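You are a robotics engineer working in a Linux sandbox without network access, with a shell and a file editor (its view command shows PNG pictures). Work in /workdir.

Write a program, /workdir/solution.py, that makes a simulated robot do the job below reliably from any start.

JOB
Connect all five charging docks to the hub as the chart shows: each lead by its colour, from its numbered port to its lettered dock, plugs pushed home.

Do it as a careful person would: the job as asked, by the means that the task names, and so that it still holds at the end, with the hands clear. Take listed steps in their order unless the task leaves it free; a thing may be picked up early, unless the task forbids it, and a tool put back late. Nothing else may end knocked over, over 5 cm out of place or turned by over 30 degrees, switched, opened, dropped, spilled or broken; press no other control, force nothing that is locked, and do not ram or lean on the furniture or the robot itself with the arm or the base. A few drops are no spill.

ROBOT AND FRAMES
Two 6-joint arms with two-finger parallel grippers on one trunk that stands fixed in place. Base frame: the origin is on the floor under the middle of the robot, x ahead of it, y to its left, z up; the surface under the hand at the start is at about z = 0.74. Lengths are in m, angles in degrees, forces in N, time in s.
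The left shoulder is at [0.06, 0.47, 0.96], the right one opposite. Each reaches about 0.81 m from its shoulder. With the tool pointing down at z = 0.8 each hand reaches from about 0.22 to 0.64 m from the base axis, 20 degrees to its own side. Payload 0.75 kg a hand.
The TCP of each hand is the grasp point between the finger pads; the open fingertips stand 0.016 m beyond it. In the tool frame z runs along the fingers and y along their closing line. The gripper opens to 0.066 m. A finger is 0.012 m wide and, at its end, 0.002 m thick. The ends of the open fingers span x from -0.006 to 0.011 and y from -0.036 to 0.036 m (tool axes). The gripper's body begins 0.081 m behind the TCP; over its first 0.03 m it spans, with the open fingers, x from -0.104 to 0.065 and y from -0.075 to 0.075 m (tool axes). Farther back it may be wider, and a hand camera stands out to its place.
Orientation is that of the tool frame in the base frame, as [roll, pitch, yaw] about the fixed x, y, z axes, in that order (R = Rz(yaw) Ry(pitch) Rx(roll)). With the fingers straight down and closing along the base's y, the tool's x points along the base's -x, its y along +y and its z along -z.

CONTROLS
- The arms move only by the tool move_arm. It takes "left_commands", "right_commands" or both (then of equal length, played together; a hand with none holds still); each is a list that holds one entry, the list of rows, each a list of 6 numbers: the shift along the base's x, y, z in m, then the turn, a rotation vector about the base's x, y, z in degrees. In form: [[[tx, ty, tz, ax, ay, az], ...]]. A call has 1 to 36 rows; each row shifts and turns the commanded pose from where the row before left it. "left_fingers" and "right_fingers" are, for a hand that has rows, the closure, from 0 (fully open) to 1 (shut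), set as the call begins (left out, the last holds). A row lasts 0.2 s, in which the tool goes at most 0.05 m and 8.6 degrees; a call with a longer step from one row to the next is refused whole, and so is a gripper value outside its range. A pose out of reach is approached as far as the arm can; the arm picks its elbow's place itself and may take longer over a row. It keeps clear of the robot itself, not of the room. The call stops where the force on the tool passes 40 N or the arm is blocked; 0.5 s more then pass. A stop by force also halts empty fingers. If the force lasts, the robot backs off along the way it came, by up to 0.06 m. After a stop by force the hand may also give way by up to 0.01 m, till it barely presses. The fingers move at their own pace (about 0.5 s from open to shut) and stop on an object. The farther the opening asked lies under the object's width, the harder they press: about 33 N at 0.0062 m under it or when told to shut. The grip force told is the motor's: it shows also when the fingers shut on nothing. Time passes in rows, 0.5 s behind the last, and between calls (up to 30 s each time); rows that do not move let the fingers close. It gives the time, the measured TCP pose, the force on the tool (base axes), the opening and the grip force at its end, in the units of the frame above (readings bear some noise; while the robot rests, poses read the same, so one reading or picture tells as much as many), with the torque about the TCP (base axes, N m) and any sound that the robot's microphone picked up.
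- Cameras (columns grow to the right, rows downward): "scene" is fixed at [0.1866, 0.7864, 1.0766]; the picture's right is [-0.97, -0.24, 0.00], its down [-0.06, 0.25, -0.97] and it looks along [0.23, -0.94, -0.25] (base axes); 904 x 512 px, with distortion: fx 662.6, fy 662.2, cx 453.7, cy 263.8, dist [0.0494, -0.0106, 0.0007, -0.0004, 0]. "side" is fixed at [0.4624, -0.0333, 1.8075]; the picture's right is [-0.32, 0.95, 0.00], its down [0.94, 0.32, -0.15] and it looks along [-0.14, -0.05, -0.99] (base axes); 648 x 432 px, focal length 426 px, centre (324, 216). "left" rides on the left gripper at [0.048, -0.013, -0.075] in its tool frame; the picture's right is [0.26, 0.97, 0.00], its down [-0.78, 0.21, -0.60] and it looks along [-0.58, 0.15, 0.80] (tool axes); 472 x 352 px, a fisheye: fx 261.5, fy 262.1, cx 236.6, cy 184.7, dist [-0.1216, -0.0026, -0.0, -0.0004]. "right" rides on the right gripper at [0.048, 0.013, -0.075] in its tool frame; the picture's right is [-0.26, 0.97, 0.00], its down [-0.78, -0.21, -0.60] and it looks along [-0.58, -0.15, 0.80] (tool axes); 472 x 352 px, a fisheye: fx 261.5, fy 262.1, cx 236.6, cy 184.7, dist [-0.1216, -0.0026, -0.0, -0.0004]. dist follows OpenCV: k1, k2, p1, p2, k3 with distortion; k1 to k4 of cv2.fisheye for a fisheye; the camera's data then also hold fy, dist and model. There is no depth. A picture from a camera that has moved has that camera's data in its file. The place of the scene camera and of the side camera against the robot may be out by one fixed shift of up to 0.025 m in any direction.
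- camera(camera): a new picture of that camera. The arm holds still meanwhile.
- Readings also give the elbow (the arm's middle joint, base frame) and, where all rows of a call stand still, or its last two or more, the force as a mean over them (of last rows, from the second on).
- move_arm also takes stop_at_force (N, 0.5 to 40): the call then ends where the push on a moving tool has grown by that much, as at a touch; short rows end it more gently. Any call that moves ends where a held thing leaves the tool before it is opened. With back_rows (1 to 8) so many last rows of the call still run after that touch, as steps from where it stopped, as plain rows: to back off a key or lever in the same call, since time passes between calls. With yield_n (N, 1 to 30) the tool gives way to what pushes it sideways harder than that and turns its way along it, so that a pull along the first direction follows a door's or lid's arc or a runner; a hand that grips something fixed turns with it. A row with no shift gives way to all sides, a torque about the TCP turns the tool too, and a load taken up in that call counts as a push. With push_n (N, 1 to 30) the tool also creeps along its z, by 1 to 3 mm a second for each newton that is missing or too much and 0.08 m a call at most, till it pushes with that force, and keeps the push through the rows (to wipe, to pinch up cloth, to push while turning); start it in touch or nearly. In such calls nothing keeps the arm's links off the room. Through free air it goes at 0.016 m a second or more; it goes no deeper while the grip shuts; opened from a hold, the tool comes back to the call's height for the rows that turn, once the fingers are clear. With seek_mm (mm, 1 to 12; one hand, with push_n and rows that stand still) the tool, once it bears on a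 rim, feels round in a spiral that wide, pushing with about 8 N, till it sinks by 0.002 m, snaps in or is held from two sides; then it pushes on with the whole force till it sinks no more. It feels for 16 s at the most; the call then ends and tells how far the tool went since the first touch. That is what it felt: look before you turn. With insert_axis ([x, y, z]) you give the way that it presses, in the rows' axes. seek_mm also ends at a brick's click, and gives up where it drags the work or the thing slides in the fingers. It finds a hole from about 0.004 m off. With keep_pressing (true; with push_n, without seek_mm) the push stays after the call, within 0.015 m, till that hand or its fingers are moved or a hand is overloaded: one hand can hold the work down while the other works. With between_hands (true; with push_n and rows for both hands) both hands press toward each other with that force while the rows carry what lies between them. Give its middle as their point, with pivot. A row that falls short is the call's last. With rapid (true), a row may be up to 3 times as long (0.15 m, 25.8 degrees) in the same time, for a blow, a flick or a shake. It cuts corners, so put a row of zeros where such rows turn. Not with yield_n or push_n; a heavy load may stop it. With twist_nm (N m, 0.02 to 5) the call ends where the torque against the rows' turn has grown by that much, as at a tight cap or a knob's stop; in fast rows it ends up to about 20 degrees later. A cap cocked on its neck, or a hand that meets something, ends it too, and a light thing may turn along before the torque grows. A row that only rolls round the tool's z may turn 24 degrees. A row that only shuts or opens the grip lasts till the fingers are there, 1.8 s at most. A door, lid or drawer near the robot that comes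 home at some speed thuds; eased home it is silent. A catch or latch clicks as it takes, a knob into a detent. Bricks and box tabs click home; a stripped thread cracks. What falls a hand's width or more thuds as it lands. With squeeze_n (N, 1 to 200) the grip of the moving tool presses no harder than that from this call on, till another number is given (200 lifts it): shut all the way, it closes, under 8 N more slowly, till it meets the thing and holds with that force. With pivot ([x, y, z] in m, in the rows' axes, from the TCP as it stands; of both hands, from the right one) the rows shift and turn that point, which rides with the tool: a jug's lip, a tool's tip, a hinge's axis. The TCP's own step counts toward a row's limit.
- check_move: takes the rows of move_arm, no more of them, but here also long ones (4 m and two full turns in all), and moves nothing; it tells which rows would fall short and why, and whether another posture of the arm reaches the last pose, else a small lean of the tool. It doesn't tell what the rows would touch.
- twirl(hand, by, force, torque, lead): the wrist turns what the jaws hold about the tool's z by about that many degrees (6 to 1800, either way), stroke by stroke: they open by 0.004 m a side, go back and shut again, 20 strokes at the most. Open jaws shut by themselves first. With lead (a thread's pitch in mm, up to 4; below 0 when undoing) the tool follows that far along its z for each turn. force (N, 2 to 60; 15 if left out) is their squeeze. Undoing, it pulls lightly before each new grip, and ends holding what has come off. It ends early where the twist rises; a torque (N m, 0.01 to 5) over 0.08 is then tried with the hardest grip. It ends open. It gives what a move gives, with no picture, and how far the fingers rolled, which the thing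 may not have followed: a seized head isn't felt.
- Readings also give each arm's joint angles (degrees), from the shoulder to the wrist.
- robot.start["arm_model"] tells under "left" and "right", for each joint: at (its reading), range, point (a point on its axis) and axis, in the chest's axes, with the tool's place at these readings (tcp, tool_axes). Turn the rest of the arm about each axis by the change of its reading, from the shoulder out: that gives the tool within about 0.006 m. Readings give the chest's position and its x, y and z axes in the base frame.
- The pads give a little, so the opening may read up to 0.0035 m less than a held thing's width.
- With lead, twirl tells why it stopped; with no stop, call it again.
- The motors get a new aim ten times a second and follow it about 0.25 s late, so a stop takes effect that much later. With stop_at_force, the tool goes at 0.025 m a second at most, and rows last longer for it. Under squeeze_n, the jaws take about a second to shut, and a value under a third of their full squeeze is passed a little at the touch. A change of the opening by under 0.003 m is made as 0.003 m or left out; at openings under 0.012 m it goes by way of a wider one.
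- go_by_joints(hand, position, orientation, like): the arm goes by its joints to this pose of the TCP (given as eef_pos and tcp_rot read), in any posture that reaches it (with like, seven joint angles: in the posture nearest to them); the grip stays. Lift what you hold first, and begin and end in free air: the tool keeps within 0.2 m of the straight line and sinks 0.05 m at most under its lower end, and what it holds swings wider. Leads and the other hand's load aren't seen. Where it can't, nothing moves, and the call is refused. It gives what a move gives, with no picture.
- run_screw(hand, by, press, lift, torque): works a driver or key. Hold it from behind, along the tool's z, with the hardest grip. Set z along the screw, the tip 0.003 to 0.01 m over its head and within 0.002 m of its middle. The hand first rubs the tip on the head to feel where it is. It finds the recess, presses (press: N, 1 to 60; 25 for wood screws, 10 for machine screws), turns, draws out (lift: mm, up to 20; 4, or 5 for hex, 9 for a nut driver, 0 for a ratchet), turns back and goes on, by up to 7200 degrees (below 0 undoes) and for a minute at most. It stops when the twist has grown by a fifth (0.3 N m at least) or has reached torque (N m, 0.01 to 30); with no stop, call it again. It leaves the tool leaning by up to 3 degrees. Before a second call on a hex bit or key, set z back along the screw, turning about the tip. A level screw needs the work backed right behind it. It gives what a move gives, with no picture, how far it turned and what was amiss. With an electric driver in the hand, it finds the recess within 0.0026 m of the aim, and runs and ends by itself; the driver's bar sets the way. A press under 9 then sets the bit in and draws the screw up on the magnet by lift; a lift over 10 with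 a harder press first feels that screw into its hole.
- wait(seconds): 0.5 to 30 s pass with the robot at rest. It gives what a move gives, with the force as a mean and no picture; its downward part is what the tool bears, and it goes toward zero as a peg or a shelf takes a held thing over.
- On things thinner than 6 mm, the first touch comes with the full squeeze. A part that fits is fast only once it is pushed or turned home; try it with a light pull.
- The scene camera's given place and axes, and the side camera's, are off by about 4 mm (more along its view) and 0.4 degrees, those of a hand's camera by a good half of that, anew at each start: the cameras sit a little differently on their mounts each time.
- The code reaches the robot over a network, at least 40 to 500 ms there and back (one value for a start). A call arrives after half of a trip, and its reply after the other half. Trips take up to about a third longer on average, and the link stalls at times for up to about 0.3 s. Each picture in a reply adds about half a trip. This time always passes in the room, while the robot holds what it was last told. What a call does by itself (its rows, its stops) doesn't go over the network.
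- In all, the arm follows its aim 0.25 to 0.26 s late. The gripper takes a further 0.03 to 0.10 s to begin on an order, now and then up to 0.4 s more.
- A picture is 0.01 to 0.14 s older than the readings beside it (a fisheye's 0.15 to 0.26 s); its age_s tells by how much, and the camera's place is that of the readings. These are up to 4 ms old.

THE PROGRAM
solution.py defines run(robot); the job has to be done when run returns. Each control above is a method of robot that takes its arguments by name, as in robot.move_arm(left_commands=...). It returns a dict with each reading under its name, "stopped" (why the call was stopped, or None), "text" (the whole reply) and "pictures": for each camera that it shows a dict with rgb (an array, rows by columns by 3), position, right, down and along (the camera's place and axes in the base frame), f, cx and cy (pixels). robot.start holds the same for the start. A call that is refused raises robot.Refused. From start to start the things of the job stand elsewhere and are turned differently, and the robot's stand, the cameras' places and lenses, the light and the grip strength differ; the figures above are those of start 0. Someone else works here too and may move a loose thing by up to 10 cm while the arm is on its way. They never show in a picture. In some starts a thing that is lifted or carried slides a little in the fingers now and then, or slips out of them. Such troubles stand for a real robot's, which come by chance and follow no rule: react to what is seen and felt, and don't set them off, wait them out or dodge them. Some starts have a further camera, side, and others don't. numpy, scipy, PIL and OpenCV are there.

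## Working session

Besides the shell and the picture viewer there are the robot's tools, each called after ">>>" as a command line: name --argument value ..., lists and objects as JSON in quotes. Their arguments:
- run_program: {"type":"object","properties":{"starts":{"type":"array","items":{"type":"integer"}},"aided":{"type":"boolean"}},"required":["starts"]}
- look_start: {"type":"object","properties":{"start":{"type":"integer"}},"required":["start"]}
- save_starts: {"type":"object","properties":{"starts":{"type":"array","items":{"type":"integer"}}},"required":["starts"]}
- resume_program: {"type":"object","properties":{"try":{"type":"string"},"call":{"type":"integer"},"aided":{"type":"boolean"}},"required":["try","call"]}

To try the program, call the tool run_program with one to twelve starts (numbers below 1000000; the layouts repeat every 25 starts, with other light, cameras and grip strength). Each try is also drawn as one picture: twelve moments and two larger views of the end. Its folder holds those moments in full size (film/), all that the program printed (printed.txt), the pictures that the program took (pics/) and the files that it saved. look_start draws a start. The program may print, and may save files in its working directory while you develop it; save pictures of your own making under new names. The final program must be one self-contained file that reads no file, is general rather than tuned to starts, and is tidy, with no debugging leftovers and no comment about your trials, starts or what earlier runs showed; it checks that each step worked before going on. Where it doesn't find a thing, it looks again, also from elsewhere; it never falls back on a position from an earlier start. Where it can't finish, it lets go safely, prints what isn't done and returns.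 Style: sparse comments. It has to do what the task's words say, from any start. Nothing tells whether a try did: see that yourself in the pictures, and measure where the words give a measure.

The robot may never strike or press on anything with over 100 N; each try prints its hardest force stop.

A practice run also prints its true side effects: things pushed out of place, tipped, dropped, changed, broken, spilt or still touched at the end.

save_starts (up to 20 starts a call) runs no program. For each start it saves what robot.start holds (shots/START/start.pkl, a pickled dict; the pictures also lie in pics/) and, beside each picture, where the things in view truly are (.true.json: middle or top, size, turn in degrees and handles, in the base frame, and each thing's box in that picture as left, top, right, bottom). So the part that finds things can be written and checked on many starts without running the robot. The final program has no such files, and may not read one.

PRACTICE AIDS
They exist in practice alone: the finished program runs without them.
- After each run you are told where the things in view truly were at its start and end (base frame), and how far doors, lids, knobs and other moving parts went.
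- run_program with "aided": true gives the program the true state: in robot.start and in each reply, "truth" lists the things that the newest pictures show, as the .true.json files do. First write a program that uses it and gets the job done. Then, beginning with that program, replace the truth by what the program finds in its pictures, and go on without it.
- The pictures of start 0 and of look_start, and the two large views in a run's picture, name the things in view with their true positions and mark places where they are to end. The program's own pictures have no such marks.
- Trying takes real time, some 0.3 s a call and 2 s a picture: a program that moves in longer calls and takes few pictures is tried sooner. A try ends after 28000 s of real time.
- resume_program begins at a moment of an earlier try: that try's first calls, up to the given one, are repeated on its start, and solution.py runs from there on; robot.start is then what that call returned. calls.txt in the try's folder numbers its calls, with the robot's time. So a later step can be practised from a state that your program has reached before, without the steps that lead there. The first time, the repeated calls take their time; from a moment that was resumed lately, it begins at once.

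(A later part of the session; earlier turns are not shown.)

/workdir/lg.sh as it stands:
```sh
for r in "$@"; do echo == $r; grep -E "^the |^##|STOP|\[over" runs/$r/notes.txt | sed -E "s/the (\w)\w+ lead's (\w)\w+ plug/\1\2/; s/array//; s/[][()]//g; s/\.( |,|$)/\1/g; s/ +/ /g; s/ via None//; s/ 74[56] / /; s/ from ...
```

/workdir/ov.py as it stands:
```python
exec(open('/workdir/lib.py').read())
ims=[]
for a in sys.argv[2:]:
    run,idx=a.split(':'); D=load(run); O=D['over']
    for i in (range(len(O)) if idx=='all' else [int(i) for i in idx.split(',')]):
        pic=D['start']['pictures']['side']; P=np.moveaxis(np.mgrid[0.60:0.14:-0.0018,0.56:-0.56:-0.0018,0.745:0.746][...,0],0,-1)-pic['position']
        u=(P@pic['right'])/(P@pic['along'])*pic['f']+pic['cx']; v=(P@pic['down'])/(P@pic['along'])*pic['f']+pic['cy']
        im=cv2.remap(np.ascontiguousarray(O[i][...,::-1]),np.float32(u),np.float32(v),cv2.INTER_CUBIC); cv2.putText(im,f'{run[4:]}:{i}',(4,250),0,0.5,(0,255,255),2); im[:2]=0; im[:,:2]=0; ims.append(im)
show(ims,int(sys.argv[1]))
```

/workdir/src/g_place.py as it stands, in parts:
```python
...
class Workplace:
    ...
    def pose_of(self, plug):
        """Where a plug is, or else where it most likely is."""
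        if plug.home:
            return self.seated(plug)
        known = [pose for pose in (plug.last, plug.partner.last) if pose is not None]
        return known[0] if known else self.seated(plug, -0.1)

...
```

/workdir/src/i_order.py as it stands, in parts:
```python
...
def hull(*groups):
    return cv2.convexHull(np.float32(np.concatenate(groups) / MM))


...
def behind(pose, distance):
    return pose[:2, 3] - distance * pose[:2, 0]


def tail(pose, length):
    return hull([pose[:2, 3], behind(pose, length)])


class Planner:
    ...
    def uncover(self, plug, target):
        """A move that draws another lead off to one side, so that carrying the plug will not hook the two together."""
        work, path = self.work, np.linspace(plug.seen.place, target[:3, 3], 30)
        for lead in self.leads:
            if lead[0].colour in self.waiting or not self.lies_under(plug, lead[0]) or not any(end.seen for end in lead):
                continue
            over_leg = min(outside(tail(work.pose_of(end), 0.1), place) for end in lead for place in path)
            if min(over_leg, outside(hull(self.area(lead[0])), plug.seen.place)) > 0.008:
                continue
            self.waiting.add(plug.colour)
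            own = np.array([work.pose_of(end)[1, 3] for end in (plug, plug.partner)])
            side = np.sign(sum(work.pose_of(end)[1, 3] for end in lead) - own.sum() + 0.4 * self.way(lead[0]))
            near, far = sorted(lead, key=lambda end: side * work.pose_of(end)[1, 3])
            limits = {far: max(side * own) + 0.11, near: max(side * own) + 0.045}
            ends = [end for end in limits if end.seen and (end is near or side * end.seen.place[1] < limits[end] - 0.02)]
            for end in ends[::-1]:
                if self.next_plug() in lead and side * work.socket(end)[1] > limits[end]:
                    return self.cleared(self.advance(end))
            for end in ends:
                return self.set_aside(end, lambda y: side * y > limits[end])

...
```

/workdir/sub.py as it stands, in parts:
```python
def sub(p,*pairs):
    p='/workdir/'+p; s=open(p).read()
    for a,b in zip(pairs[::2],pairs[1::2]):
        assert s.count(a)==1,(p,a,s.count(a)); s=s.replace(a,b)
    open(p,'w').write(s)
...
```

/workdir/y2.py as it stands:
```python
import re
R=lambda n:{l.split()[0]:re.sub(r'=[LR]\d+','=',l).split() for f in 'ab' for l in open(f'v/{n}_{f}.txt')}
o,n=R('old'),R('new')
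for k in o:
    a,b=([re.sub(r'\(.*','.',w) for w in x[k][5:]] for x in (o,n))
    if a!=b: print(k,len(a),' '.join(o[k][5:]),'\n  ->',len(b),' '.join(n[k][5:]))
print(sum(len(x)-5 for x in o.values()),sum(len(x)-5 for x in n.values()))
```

>>> run_program --starts '[86,88,90,78,89,87,92,95]' --aided true

```text
start 86: the program ran to its end; ended at 876 s after 602 calls; force stops 0; side effects: none; picture: runs/022_start86/film.png
truly, at the start (base frame, m): red lead middle [0.337, 0.149, 0.743]; red flat plug middle [0.459, 0.138, 0.745], turned -112.0 degrees; red round plug middle [0.424, 0.055, 0.746], turned -116.0 degrees; blue lead middle [0.262, -0.306, 0.742]; blue flat plug middle [0.351, -0.218, 0.745], turned -67.0 degrees; blue round plug middle [0.387, -0.301, 0.746], turned -67.0 degrees; yellow lead middle [0.294, -0.052, 0.742]; yellow flat plug middle [0.414, -0.02, 0.745], turned -96.0 degrees; yellow round plug middle [0.405, -0.109, 0.746], turned -96.0 degrees; green lead middle [0.354, 0.185, 0.743]; green flat plug middle [0.414, 0.295, 0.745], turned -50.0 degrees; green round plug middle [0.472, 0.226, 0.746], turned -52.0 degrees; white lead middle [0.365, -0.179, 0.744]; white flat plug middle [0.477, -0.124, 0.745], turned -86.0 degrees; white round plug middle [0.483, -0.214, 0.746], turned -86.0 degrees; docked battery middle [0.572, 0.16, 0.805], turned -90.0 degrees
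truly, at the end (base frame, m): red lead middle [0.431, 0.14, 0.757]; red flat plug middle [0.51, 0.031, 0.774], turned -90.0 degrees; red round plug middle [0.511, 0.25, 0.773], turned -90.0 degrees; blue lead middle [0.426, 0.077, 0.767]; blue flat plug middle [0.51, -0.041, 0.774], turned -90.0 degrees; blue round plug middle [0.511, 0.16, 0.774], turned -90.0 degrees; yellow lead middle [0.41, -0.055, 0.753]; yellow flat plug middle [0.51, 0.067, 0.774], turned -90.0 degrees; yellow round plug middle [0.511, -0.175, 0.774], turned -90.0 degrees; green lead middle [0.413, -0.133, 0.757]; green flat plug middle [0.51, -0.005, 0.774], turned -90.0 degrees; green round plug middle [0.511, -0.265, 0.774], turned -89.0 degrees; white lead middle [0.42, -0.218, 0.755]; white flat plug middle [0.51, -0.077, 0.774], turned -90.0 degrees; white round plug middle [0.511, -0.355, 0.774], turned -90.0 degrees; docked battery middle [0.572, -0.355, 0.805], turned -90.0 degrees
876 calls 602 time 876.1 cpu 82.20133532

start 88: the program ran to its end; ended at 972 s after 591 calls; force stops 0; side effects: none; picture: runs/022_start88/film.png
truly, at the start (base frame, m): red lead middle [0.311, 0.145, 0.743]; red flat plug middle [0.435, 0.126, 0.745], turned -120.0 degrees; red round plug middle [0.389, 0.049, 0.746], turned -120.0 degrees; blue lead middle [0.311, -0.441, 0.742]; blue flat plug middle [0.404, -0.357, 0.745], turned -69.0 degrees; blue round plug middle [0.437, -0.441, 0.746], turned -69.0 degrees; yellow lead middle [0.337, -0.12, 0.742]; yellow flat plug middle [0.428, -0.033, 0.745], turned -67.0 degrees; yellow round plug middle [0.463, -0.117, 0.746], turned -67.0 degrees; green lead middle [0.327, 0.198, 0.743]; green flat plug middle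 [0.417, 0.278, 0.745], turned -73.0 degrees; green round plug middle [0.457, 0.197, 0.746], turned -70.0 degrees; white lead middle [0.298, -0.268, 0.742]; white flat plug middle [0.376, -0.17, 0.745], turned -59.0 degrees; white round plug middle [0.422, -0.247, 0.746], turned -59.0 degrees; docked battery middle [0.572, 0.16, 0.805], turned -90.0 degrees
truly, at the end (base frame, m): red lead middle [0.431, 0.163, 0.765]; red flat plug middle [0.51, 0.031, 0.774], turned -90.0 degrees; red round plug middle [0.511, 0.25, 0.773], turned -90.0 degrees; blue lead middle [0.426, 0.078, 0.768]; blue flat plug middle [0.51, -0.041, 0.774], turned -90.0 degrees; blue round plug middle [0.511, 0.16, 0.774], turned -90.0 degrees; yellow lead middle [0.41, -0.055, 0.754]; yellow flat plug middle [0.511, 0.067, 0.774], turned -90.0 degrees; yellow round plug middle [0.511, -0.175, 0.774], turned -90.0 degrees; green lead middle [0.413, -0.135, 0.757]; green flat plug middle [0.51, -0.005, 0.774], turned -90.0 degrees; green round plug middle [0.511, -0.265, 0.774], turned -90.0 degrees; white lead middle [0.418, -0.216, 0.755]; white flat plug middle [0.51, -0.077, 0.774], turned -90.0 degrees; white round plug middle [0.511, -0.355, 0.774], turned -90.0 degrees; docked battery middle [0.572, -0.355, 0.805], turned -90.0 degrees
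437 the red lead's round plug is not where it was
530 the green lead's flat plug has to be taken another way
559 the green lead's round plug has to be taken another way
562 the green lead's round plug has to be taken another way
752 a cable lies across the blue lead's flat plug
971 calls 591 time 971.4 cpu 82.370834845

start 90: the program ran to its end; ended at 841 s after 540 calls; force stops 0; side effects: none; picture: runs/022_start90/film.png
truly, at the start (base frame, m): red lead middle [0.299, 0.109, 0.743]; red flat plug middle [0.41, 0.169, 0.745], turned -83.0 degrees; red round plug middle [0.419, 0.08, 0.746], turned -84.0 degrees; blue lead middle [0.325, -0.34, 0.742]; blue flat plug middle [0.447, -0.37, 0.745], turned -125.0 degrees; blue round plug middle [0.396, -0.444, 0.746], turned -125.0 degrees; yellow lead middle [0.318, -0.049, 0.744]; yellow flat plug middle [0.423, 0.018, 0.745], turned -78.0 degrees; yellow round plug middle [0.442, -0.071, 0.746], turned -79.0 degrees; green lead middle [0.368, 0.158, 0.742]; green flat plug middle [0.487, 0.199, 0.745], turned -92.0 degrees; green round plug middle [0.484, 0.109, 0.746], turned -92.0 degrees; white lead middle [0.306, -0.125, 0.742]; white flat plug middle [0.429, -0.147, 0.745], turned -119.0 degrees; white round plug middle [0.383, -0.224, 0.746], turned -121.0 degrees; docked battery middle [0.572, 0.16, 0.805], turned -90.0 degrees
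truly, at the end (base frame, m): red lead middle [0.465, 0.085, 0.768]; red flat plug middle [0.51, 0.031, 0.774], turned -90.0 degrees; red round plug middle [0.511, 0.249, 0.774], turned -87.0 degrees; blue lead middle [0.425, 0.074, 0.77]; blue flat plug middle [0.51, -0.041, 0.774], turned -90.0 degrees; blue round plug middle [0.511, 0.16, 0.774], turned -90.0 degrees; yellow lead middle [0.41, -0.053, 0.754]; yellow flat plug middle [0.511, 0.067, 0.774], turned -90.0 degrees; yellow round plug middle [0.511, -0.175, 0.774], turned -90.0 degrees; green lead middle [0.462, -0.107, 0.767]; green flat plug middle [0.51, -0.005, 0.774], turned -90.0 degrees; green round plug middle [0.51, -0.264, 0.774], turned -93.0 degrees; white lead middle [0.418, -0.216, 0.754]; white flat plug middle [0.51, -0.077, 0.774], turned -90.0 degrees; white round plug middle [0.51, -0.355, 0.773], turned -89.0 degrees; docked battery middle [0.572, -0.355, 0.805], turned -90.0 degrees
302 the red lead's round plug is not where it was
312 a cable lies across the red lead's round plug
526 the green lead's round plug is not where it was
563 the green lead's round plug cannot be taken up
841 calls 540 time 841.2 cpu 73.100843641

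start 78: the program ran to its end; ended at 693 s after 521 calls; force stops 0; side effects: none; picture: runs/022_start78/film.png
truly, at the start (base frame, m): red lead middle [0.259, 0.095, 0.743]; red flat plug middle [0.384, 0.104, 0.745], turned -106.0 degrees; red round plug middle [0.357, 0.019, 0.746], turned -108.0 degrees; blue lead middle [0.346, -0.32, 0.744]; blue flat plug middle [0.472, -0.34, 0.745], turned -120.0 degrees; blue round plug middle [0.424, -0.414, 0.746], turned -122.0 degrees; yellow lead middle [0.357, 0.081, 0.742]; yellow flat plug middle [0.475, 0.104, 0.745], turned -104.0 degrees; yellow round plug middle [0.468, 0.014, 0.746], turned -100.0 degrees; green lead middle [0.36, 0.344, 0.742]; green flat plug middle [0.482, 0.375, 0.745], turned -97.0 degrees; green round plug middle [0.471, 0.286, 0.746], turned -97.0 degrees; white lead middle [0.34, -0.256, 0.742]; white flat plug middle [0.437, -0.175, 0.745], turned -72.0 degrees; white round plug middle [0.465, -0.261, 0.746], turned -73.0 degrees; docked battery middle [0.572, 0.16, 0.805], turned -90.0 degrees
truly, at the end (base frame, m): red lead middle [0.432, 0.165, 0.766]; red flat plug middle [0.511, 0.031, 0.774], turned -90.0 degrees; red round plug middle [0.511, 0.25, 0.774], turned -90.0 degrees; blue lead middle [0.408, 0.06, 0.77]; blue flat plug middle [0.51, -0.041, 0.774], turned -90.0 degrees; blue round plug middle [0.511, 0.16, 0.774], turned 91.0 degrees; yellow lead middle [0.41, -0.054, 0.754]; yellow flat plug middle [0.51, 0.067, 0.774], turned -90.0 degrees; yellow round plug middle [0.511, -0.175, 0.774], turned -90.0 degrees; green lead middle [0.413, -0.132, 0.758]; green flat plug middle [0.511, -0.005, 0.774], turned -90.0 degrees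; green round plug middle [0.511, -0.265, 0.774], turned -89.0 degrees; white lead middle [0.418, -0.216, 0.755]; white flat plug middle [0.51, -0.077, 0.774], turned -90.0 degrees; white round plug middle [0.511, -0.355, 0.774], turned -90.0 degrees; docked battery middle [0.572, -0.355, 0.805], turned -90.0 degrees
381 the blue lead's flat plug is not where it was
425 the blue lead's flat plug is not where it was
464 the blue lead's round plug has to be taken another way
617 the green lead's round plug does not show from close by
692 calls 521 time 692.5 cpu 71.526399735

start 89: the program ran to its end; ended at 670 s after 514 calls; force stops 0; side effects: none; picture: runs/022_start89/film.png
truly, at the start (base frame, m): red lead middle [0.266, 0.048, 0.742]; red flat plug middle [0.37, 0.124, 0.745], turned -71.0 degrees; red round plug middle [0.386, 0.037, 0.746], turned -77.0 degrees; blue lead middle [0.301, -0.284, 0.742]; blue flat plug middle [0.429, -0.304, 0.745], turned -124.0 degrees; blue round plug middle [0.378, -0.378, 0.746], turned -125.0 degrees; yellow lead middle [0.314, -0.057, 0.742]; yellow flat plug middle [0.436, -0.033, 0.745], turned -101.0 degrees; yellow round plug middle [0.421, -0.122, 0.746], turned -100.0 degrees; green lead middle [0.321, 0.2, 0.742]; green flat plug middle [0.4, 0.296, 0.745], turned -61.0 degrees; green round plug middle [0.445, 0.218, 0.746], turned -61.0 degrees; white lead middle [0.271, -0.168, 0.742]; white flat plug middle [0.395, -0.179, 0.745], turned -116.0 degrees; white round plug middle [0.356, -0.26, 0.746], turned -116.0 degrees; docked battery middle [0.572, 0.16, 0.805], turned -90.0 degrees
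truly, at the end (base frame, m): red lead middle [0.434, 0.166, 0.765]; red flat plug middle [0.51, 0.031, 0.774], turned -90.0 degrees; red round plug middle [0.511, 0.25, 0.774], turned -90.0 degrees; blue lead middle [0.428, 0.078, 0.767]; blue flat plug middle [0.51, -0.041, 0.774], turned -90.0 degrees; blue round plug middle [0.511, 0.16, 0.774], turned -89.0 degrees; yellow lead middle [0.41, -0.054, 0.754]; yellow flat plug middle [0.51, 0.067, 0.774], turned -90.0 degrees; yellow round plug middle [0.511, -0.175, 0.774], turned -90.0 degrees; green lead middle [0.413, -0.135, 0.757]; green flat plug middle [0.51, -0.005, 0.774], turned -90.0 degrees; green round plug middle [0.511, -0.265, 0.774], turned -90.0 degrees; white lead middle [0.418, -0.216, 0.755]; white flat plug middle [0.51, -0.077, 0.774], turned -90.0 degrees; white round plug middle [0.51, -0.355, 0.773], turned -90.0 degrees; docked battery middle [0.572, -0.355, 0.805], turned -90.0 degrees
670 calls 514 time 670.2 cpu 68.808570573

start 87: the program ran to its end; ended at 719 s after 505 calls; force stops 0; side effects: none; picture: runs/022_start87/film.png
truly, at the start (base frame, m): red lead middle [0.257, 0.181, 0.743]; red flat plug middle [0.373, 0.227, 0.745], turned -92.0 degrees; red round plug middle [0.374, 0.121, 0.746], turned -98.0 degrees; blue lead middle [0.29, -0.29, 0.742]; blue flat plug middle [0.409, -0.25, 0.745], turned -92.0 degrees; blue round plug middle [0.405, -0.339, 0.746], turned -92.0 degrees; yellow lead middle [0.348, 0.11, 0.742]; yellow flat plug middle [0.435, 0.198, 0.745], turned -70.0 degrees; yellow round plug middle [0.474, 0.117, 0.746], turned -67.0 degrees; green lead middle [0.327, 0.439, 0.742]; green flat plug middle [0.452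, 0.443, 0.745], turned -109.0 degrees; green round plug middle [0.423, 0.358, 0.746], turned -109.0 degrees; white lead middle [0.338, -0.048, 0.742]; white flat plug middle [0.463, -0.039, 0.745], turned -107.0 degrees; white round plug middle [0.437, -0.125, 0.746], turned -107.0 degrees; docked battery middle [0.572, 0.26, 0.805], turned -90.0 degrees
truly, at the end (base frame, m): red lead middle [0.436, 0.269, 0.766]; red flat plug middle [0.511, 0.131, 0.774], turned -90.0 degrees; red round plug middle [0.511, 0.35, 0.774], turned -89.0 degrees; blue lead middle [0.421, 0.166, 0.77]; blue flat plug middle [0.511, 0.059, 0.774], turned -90.0 degrees; blue round plug middle [0.511, 0.26, 0.775], turned -89.0 degrees; yellow lead middle [0.41, 0.045, 0.754]; yellow flat plug middle [0.51, 0.167, 0.774], turned -89.0 degrees; yellow round plug middle [0.511, -0.075, 0.774], turned -90.0 degrees; green lead middle [0.413, -0.034, 0.757]; green flat plug middle [0.51, 0.095, 0.774], turned -90.0 degrees; green round plug middle [0.511, -0.165, 0.774], turned -90.0 degrees; white lead middle [0.418, -0.116, 0.754]; white flat plug middle [0.511, 0.023, 0.774], turned -90.0 degrees; white round plug middle [0.51, -0.255, 0.773], turned -90.0 degrees; docked battery middle [0.572, 0.35, 0.805], turned -90.0 degrees
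372 the red lead's round plug is not where it was
639 the blue lead's round plug does not show from close by
719 calls 505 time 718.9 cpu 64.609888492

start 92: the program ran to its end; ended at 641 s after 515 calls; force stops 0; side effects: none; picture: runs/022_start92/film.png
truly, at the start (base frame, m): red lead middle [0.317, 0.138, 0.742]; red flat plug middle [0.44, 0.157, 0.745], turned -102.0 degrees; red round plug middle [0.421, 0.069, 0.746], turned -105.0 degrees; blue lead middle [0.261, -0.36, 0.742]; blue flat plug middle [0.385, -0.344, 0.745], turned -104.0 degrees; blue round plug middle [0.364, -0.432, 0.746], turned -104.0 degrees; yellow lead middle [0.358, 0.111, 0.743]; yellow flat plug middle [0.489, 0.111, 0.745], turned -105.0 degrees; yellow round plug middle [0.446, 0.029, 0.746], turned -110.0 degrees; green lead middle [0.291, 0.279, 0.742]; green flat plug middle [0.402, 0.338, 0.745], turned -83.0 degrees; green round plug middle [0.413, 0.249, 0.746], turned -83.0 degrees; white lead middle [0.338, -0.176, 0.742]; white flat plug middle [0.452, -0.124, 0.745], turned -87.0 degrees; white round plug middle [0.458, -0.214, 0.746], turned -87.0 degrees; docked battery middle [0.572, -0.265, 0.805], turned -90.0 degrees
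truly, at the end (base frame, m): red lead middle [0.432, 0.14, 0.758]; red flat plug middle [0.511, 0.031, 0.774], turned -90.0 degrees; red round plug middle [0.511, 0.25, 0.773], turned -90.0 degrees; blue lead middle [0.426, 0.078, 0.767]; blue flat plug middle [0.51, -0.041, 0.774], turned -90.0 degrees; blue round plug middle [0.511, 0.16, 0.773], turned -90.0 degrees; yellow lead middle [0.41, -0.055, 0.755]; yellow flat plug middle [0.511, 0.067, 0.774], turned -90.0 degrees; yellow round plug middle [0.511, -0.175, 0.774], turned -90.0 degrees; green lead middle [0.413, -0.135, 0.757]; green flat plug middle [0.51, -0.005, 0.774], turned -90.0 degrees; green round plug middle [0.511, -0.265, 0.774], turned -90.0 degrees; white lead middle [0.418, -0.216, 0.755]; white flat plug middle [0.51, -0.077, 0.774], turned -90.0 degrees; white round plug middle [0.51, -0.355, 0.773], turned -90.0 degrees; docked battery middle [0.572, -0.355, 0.805], turned -90.0 degrees
485 a cable lies across the blue lead's flat plug
641 calls 515 time 641.4 cpu 71.336222847

start 95: the program ran to its end; ended at 844 s after 542 calls; force stops 0; side effects: none; picture: runs/022_start95/film.png
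truly, at the start (base frame, m): red lead middle [0.271, 0.131, 0.742]; red flat plug middle [0.377, 0.197, 0.745], turned -79.0 degrees; red round plug middle [0.394, 0.109, 0.746], turned -79.0 degrees; blue lead middle [0.269, -0.338, 0.742]; blue flat plug middle [0.341, -0.236, 0.745], turned -57.0 degrees; blue round plug middle [0.391, -0.311, 0.746], turned -57.0 degrees; yellow lead middle [0.331, -0.065, 0.742]; yellow flat plug middle [0.431, 0.01, 0.745], turned -74.0 degrees; yellow round plug middle [0.456, -0.077, 0.746], turned -74.0 degrees; green lead middle [0.291, 0.36, 0.742]; green flat plug middle [0.415, 0.379, 0.745], turned -102.0 degrees; green round plug middle [0.396, 0.291, 0.746], turned -102.0 degrees; white lead middle [0.363, -0.178, 0.742]; white flat plug middle [0.486, -0.179, 0.745], turned -108.0 degrees; white round plug middle [0.458, -0.265, 0.746], turned -108.0 degrees; docked battery middle [0.572, 0.21, 0.805], turned -90.0 degrees
truly, at the end (base frame, m): red lead middle [0.431, 0.189, 0.758]; red flat plug middle [0.51, 0.081, 0.773], turned -90.0 degrees; red round plug middle [0.511, 0.3, 0.774], turned -90.0 degrees; blue lead middle [0.427, 0.129, 0.767]; blue flat plug middle [0.51, 0.009, 0.774], turned -91.0 degrees; blue round plug middle [0.511, 0.21, 0.774], turned -90.0 degrees; yellow lead middle [0.41, -0.006, 0.753]; yellow flat plug middle [0.511, 0.117, 0.774], turned -90.0 degrees; yellow round plug middle [0.51, -0.125, 0.773], turned -90.0 degrees; green lead middle [0.413, -0.085, 0.758]; green flat plug middle [0.51, 0.045, 0.774], turned -90.0 degrees; green round plug middle [0.511, -0.215, 0.773], turned -89.0 degrees; white lead middle [0.418, -0.164, 0.755]; white flat plug middle [0.51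, -0.027, 0.773], turned -90.0 degrees; white round plug middle [0.51, -0.305, 0.773], turned -90.0 degrees; docked battery middle [0.572, -0.305, 0.805], turned -90.0 degrees
474       !! right hand out of reach, approached as far as the arm can: row 10 (row 10: the arm would meet the robot's body; short by 0.008 m and 0.0 degrees)
478 the right arm was stopped: out of reach
743 a cable lies across the green lead's round plug
844 calls 542 time 844.2 cpu 70.800287267
```

```bash
cd /workdir; bash lg.sh 022_start90; grep crossing runs/022_start90/notes.txt; python3 ov.py 4 022_start90:all
```

```text
== 022_start90

rr A L22 420 81 7 via 400.9, 110 , 0 @0
yf 1 L22 423 19 11 @1
wf 5 R8 430 -146 -28 via 320.9, -220 , 40 @2
yr C R22 444 -71 -12 @3
gf 3 L22 487 199 0 via 440.9, 320 , 20 @4
gr D L8 483 111 -3 via 320.9, 290 , -42 @5
rf 2 L28 409 173 0 @6
rr A L22 399 106 0
## rr is not where it was
rr A L22 422 89 33
## a cable lies across rr
rr A lefttug 22 423 88 32 via 320.9, 10 , -70 @7
rr A L22 323 -2 -73 @8
wf 5 R15 323 -216 11 @9
bf 4 R8 444 -368 -36 via 440.9, -400 , 0 @10
wr E R15 374 -224 20 @11
gf 3 L40 408 306 44 @12
gr D L46 364 308 64 via 320.9, -180 , -70
## gr is not where it was
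gr D L22 340 80 161 via 320.9, -120 , -70 @13
## gr cannot be taken up
gr D L40 339 -86 -120 via 320.9, -170 , -70 @14
gr D R22 331 -104 -92 @15
bf 4 R15 439 -399 -28 via 320.9, -110 , 52 @16
br B R28 394 -443 -33 via 320.9, -180 , 0 @17
bf 4 R22 317 -113 20 @18
br B R22 321 -180 11 via 320.9, -70 , -70 @19
br B L22 321 -70 -69 @20
## calls 540 time 841.2 cpu 73.1

crossing yellow white [(25, -7, 2.75), (34, -9, 2.63)]
crossing red green [(29, 16, 2.91)]
```

View /workdir/v/b.png

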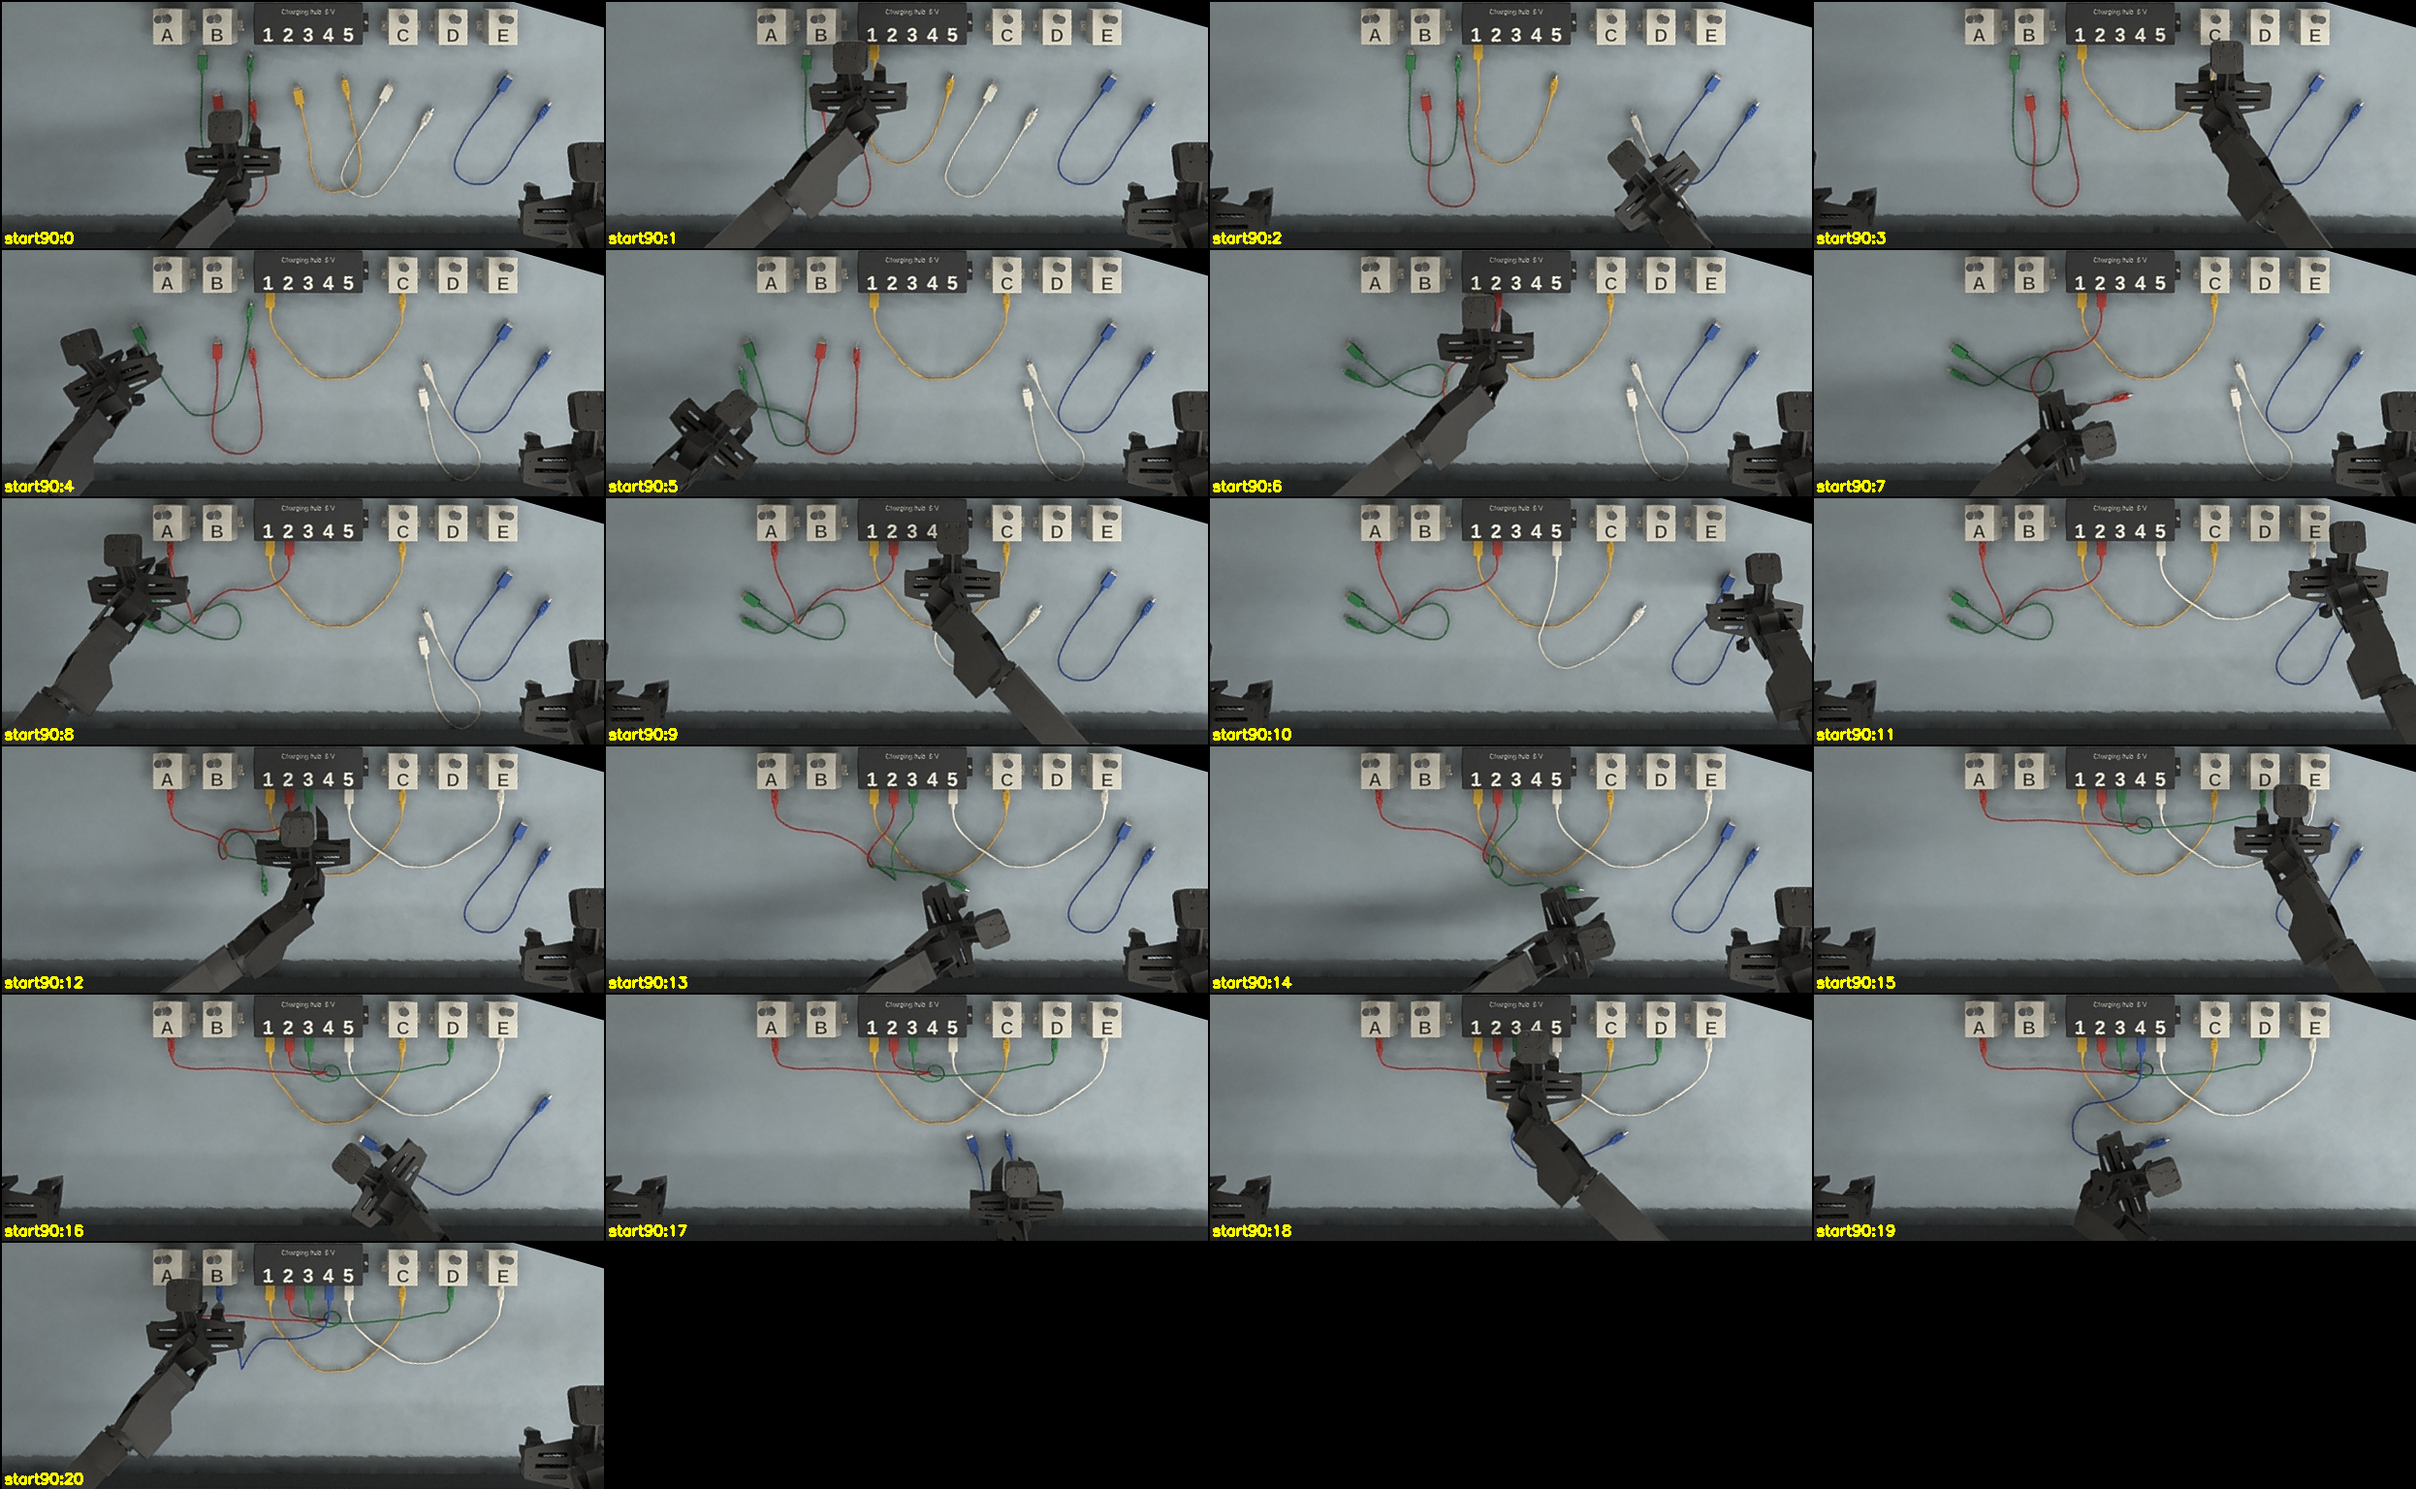

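```bash
cd /workdir; cp v/new_a.txt v/old_a.txt; cp v/new_b.txt v/old_b.txt; cat > e1.py <<'E'
from sub import *
sub('src/i_order.py','''def tail(pose, length):
    return hull([pose[:2, 3], behind(pose, length)])''','''def tail(pose, length, ahead=0.0):
    return hull([behind(pose, -ahead), behind(pose, length)])''','tail(work.pose_of(end), 0.1), place)','tail(work.pose_of(end), 0.1, 0.1), place)')
E
python3 e1.py; python3 build.py; (python3 p1.py 0 1 2 3 4 5 6 7 8 9 10 11 12 > v/new_a.txt &  python3 p1.py 13 14 15 16 17 18 19 20 21 22 23 24 > v/new_b.txt; wait); grep -v '^[lr]' v/new_a.txt > v/t; mv v/t v/new_a.txt; grep -v '^[lr]' v/new_b.txt > v/t; mv v/t v/new_b.txt; python3 y2.py
```

```text
2190 lines
3 21 wf= bf(36,-41,40) wr= rf(40,17,0) rr(28,-7,-48) yf= yr(32,-17,-70) rr(28,3,-30) yr= rf= rr= bf(32,-8,57) br(32,-14,0) bf= br= gf(32,35,43) gr(32,1,-39) gf(32,7,0) gr(32,-22,-27) gf= gr= 
  -> 22 wf= bf(36,-41,40) wr= rf(40,17,0) rr(28,-7,-48) yf= rr(28,-10,-53) rf(28,-4,0) yr(32,-17,-70) yr= rf= rr= bf(32,-8,57) br(32,-14,0) bf= br= gf(32,35,43) gr(32,1,-39) gf(32,7,0) gr(32,-22,-27) gf= gr=
8 22 rf(40,11,0) wf(36,-22,7) yr= yf(44,-10,4) rr(28,1,-23) yf(32,6,70) yf= wf= bf(32,-38,56) wr= rf= gr(44,29,-6) rr= bf(32,-12,63) br(32,-18,0) bf= br= gr(32,7,-64) gf(32,13,0) gr(30,-13,-25) gf= gr= 
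  -> 23 rf(40,11,0) wf(36,-22,7) yr= yf(44,-10,4) rr(30,5,-23) yf(35,8,70) yf= wf= bf(32,-38,56) wr= rf= gr(44,29,-6) rr= bf(32,-12,63) br(32,-19,0) bf= br(32,-7,-70) br= gr(32,7,-64) gf(32,14,0) gr(30,-15,-33) gf= gr=
11 24 rr(44,11,0) yf= wf(30,-15,67) yr= wf= br(32,-35,0) wr(40,-17,-20) bf(28,-25,0) HOOKy wr= gf(44,43,13) gr(44,36,0) rf= rr= br(32,-31,0) bf(32,-4,22) bf= br(32,-7,-70) br= gr(32,12,-60) gf(32,18,0) gr(32,-12,-30) gf= gr= 
  -> 23 rr(44,11,0) yf= wf(30,-15,67) yr= wf= br(32,-35,0) wr(40,-17,-20) bf(28,-27,0) HOOKy wr= gf(44,43,13) gr(44,36,0) rf= rr= bf(32,-5,30) br(32,-11,0) bf= br= gr(32,12,-60) gf(32,18,0) gr(32,-9,-22) gf= gr=
12 20 wf= bf(36,-29,0) wr= rr(30,20,-22) yf= yr(32,-7,-70) yr= rf= rr(32,11,-70) gr(40,40,-2) rr= gr(32,18,-56) gf(32,24,0) gr(32,-6,-30) gf= gr= bf(32,-1,54) br(32,-7,0) bf= br= 
  -> 19 wf= bf(36,-29,0) wr= rr(30,20,-22) yf= yr(32,-7,-70) yr= rf= gr(40,40,-2) rr= gr(32,18,-56) gf(32,24,0) gr(32,-5,-27) gf= gr= bf(32,-1,54) br(32,-7,0) bf= br=
14 21 rr(30,8,-15) yf= wf(40,-22,0) yr= wf= bf(32,-37,34) wr= gf(44,40,0) gr(44,33,0) rf= rr(32,-1,-70) rr= gr(32,10,-59) gf(32,16,0) gr(32,-14,-30) gf= gr= bf(32,-5,49) br(32,-11,0) bf= br= 
  -> 22 rr(30,8,-15) yf= wf(40,-22,0) yr= wf= wr(36,-23,-61) bf(32,-37,34) wr= gf(44,40,0) gr(44,33,0) rf= rr(32,-1,-70) rr= gr(32,10,-59) gf(32,16,0) gr(32,-13,-27) gf= gr= bf(32,-5,49) br(32,-11,0) bf= br=
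21 19 yf(32,8,47) rr(40,12,-31) yf= wf(40,-22,17) yr= wf= bf(32,-36,38) wr= rf= rr= bf(32,-8,60) br(32,-14,0) bf= br= gf(32,34,38) gr(30,0,-43) gf= gr(32,-18,-70) gr= 
  -> 18 yf(32,8,47) rr(40,12,-31) yf= wf(40,-22,17) yr= wf= bf(32,-36,38) wr= rf= rr= bf(32,-8,60) br(32,-14,0) bf= br= gf(32,34,38) gr(32,-1,-39) gf= gr=
517 517
```

```bash
cd /workdir; bash lg.sh 022_start86; grep crossing runs/022_start86/notes.txt;bash lg.sh 022_start88; grep crossing runs/022_start88/notes.txt; python3 ov.py 5 022_start88:all
```

```text
== 022_start86

rf 2 L22 463 142 -21 via 439.5, 260.5, 21 @0
rr A L22 427 59 -27 via 443.9, 110 , 0 @1
yf 1 L22 418 -16 -7 @2
wf 5 R15 481 -121 5 via 303.9, -180 , 69 @3
yr C R22 408 -105 -7 @4
gf 3 L15 416 301 32 via 443.9, 430 , 11 @5
gr D L15 473 230 37 via 443.9, 360 , 0 @6
rf 2 L28 434 259 19 @7
rr A L22 442 106 59 @8
wf 5 R15 302 -174 60 @9
br B R8 389 -298 29 via 323.9, -350 , 0 @10
wr E R22 482 -214 5 via 323.9, -50 , 70 @11
bf 4 R15 355 -212 23 via 303.9, -210 , 0 @12
wr E R22 326 -44 103 @13
br B R28 316 -351 0 via 323.9, -280 , 0 @14
bf 4 R22 302 -211 1 via 323.9, -40 , 14 @15
br B R22 322 -280 0 via 323.9, -100 , 0 @16
bf 4 R22 320 -41 16 @17
br B R22 323 -98 12 via 323.9, -70 , -70 @18
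br B L22 324 -68 -72 @19
gr D L15 443 360 11 via 323.9, 110 , -60 @20
gf 3 L15 442 428 19 via 323.9, 180 , 0 @21
gr D L28 319 118 -16 via 323.9, -100 , -24 @22
gf 3 L40 321 180 -9 @23
gr D R22 323 -103 -31 @24
## calls 602 time 876.1 cpu 82.2

crossing red green [(32, 21, -2.42), (40, 17, 2.89)]
crossing red green [(30, 22, -1.97)]
crossing white blue [(33, -23, 2.64)]
== 022_start88

gr D L22 452 194 20 via 402, 88, -32 @0
rr A L15 385 46 -32 via 315.9, 100 , -43 @1
wf 5 R8 373 -171 32 via 355.9, -230 , 26 @2
yf 1 R22 424 -36 24 via 315.9, 40 , 49 @3
yf 1 L22 316 42 55 @4
yr C R22 459 -117 21 @5
wf 5 R15 355 -230 24 @6
bf 4 R8 401 -358 20 via 395.9, -400 , 0 @7
wr E R22 422 -251 -27 @8
gf 3 L22 413 276 20 via 395.9, 360 , 23 @9
rf 2 L22 431 122 -28 @10
rr A L15 316 99 -44 via 315.9, -50 , -70
## rr is not where it was
rr A L22 298 63 -81 via 275.9, -40 , -70 @11
gr D L8 402 89 -32 via 295.9, 250 , -13 @12
rr A L22 275 -40 -79 @13
gf 3 L28 395 360 27 via 345.9, 310 , 0
## gf has to be taken another way
gf 3 L8 391 358 0 via 345.9, 310 , 0 @14
gr D L28 292 250 -13 via 315.9, 30 , -30
## gr has to be taken another way
gr D L28 293 252 -20 via 315.9, 30 , -30
## gr has to be taken another way
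gr D L8 294 250 -21 via 315.9, 30 , -31 @15
gf 3 L8 344 311 -20 via 315.9, 90 , 0 @16
gr D R22 313 29 -16 via 315.9, -190 , -24 @17
gf 3 L40 313 90 -9 @18
gr D R22 316 -189 -28 @19
bf 4 R8 394 -399 0 via 315.9, -170 , 52
## a cable lies across bf
bf 4 righttug 8 395 -399 0 via 315.9, -170 , 52 @20
br B R8 432 -443 19 via 315.9, -230 , 0 @21
bf 4 R22 312 -169 15 @22
br B R28 311 -229 11 via 315.9, -70 , -70 @23
br B L22 313 -68 -72 @24
## calls 591 time 971.4 cpu 82.4

crossing red green [(36, 16, -2.42), (25, 18, 3.0)]
crossing red green [(24, 15, 2.83)]
```

```bash
cd /workdir; bash lg.sh 022_start78; grep crossing runs/022_start78/notes.txt; python3 ov.py 4 022_start78:0,1,2,3,4,5,6,7,8,9,10,11; cp v/b.png v/c.png; python3 p1.py 3 8 >/dev/null
```

```text
== 022_start78

wf 5 R22 445 -171 19 @0
bf 4 R28 477 -333 -31 via 368, -410, 42 @1
wr E R15 470 -255 15 @2
rf 2 L22 394 108 -16 via 408, 170, 0 @3
rr A L22 364 23 -19 via 288, -70, -48 @4
yf 1 L22 481 108 -12 @5
yr C L46 474 17 -8 via 328, -170, -70 @6
rr A L22 287 -70 -53 via 288, 20, -33 @7
yr C R22 328 -170 -76 @8
rf 2 L28 408 170 0 @9
rr A L22 284 21 -36 @10
br B R15 430 -410 -33 via 328, -170, 24 @11
bf 4 R28 366 -413 36 via 328, -240, 0
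## bf is not where it was
bf 4 R22 356 -385 -49 via 328, -240, 0 @12
br B R15 319 -168 35 via 328, 50, 26 @13
bf 4 R22 327 -237 0
## bf is not where it was
bf 4 R22 316 -199 -68 @14
br B L22 326 50 63
## br has to be taken another way
br B R22 338 57 119 via 328, -70, -70 @15
br B L22 342 -61 -45 @16
gf 3 L15 488 378 -8 via 328, 350, 42 @17
gr D L22 478 290 -7 via 328, 10, -39 @18
gf 3 L40 326 350 44 @19
gr D R15 328 11 -44
## gr does not show close by
gr D R22 331 -32 -53 @20
## calls 521 time 692.5 cpu 71.5

crossing white blue [(29, -29, -2.45), (39, -28, -3.0)]
crossing yellow red [(32, 13, -1.47)]
```

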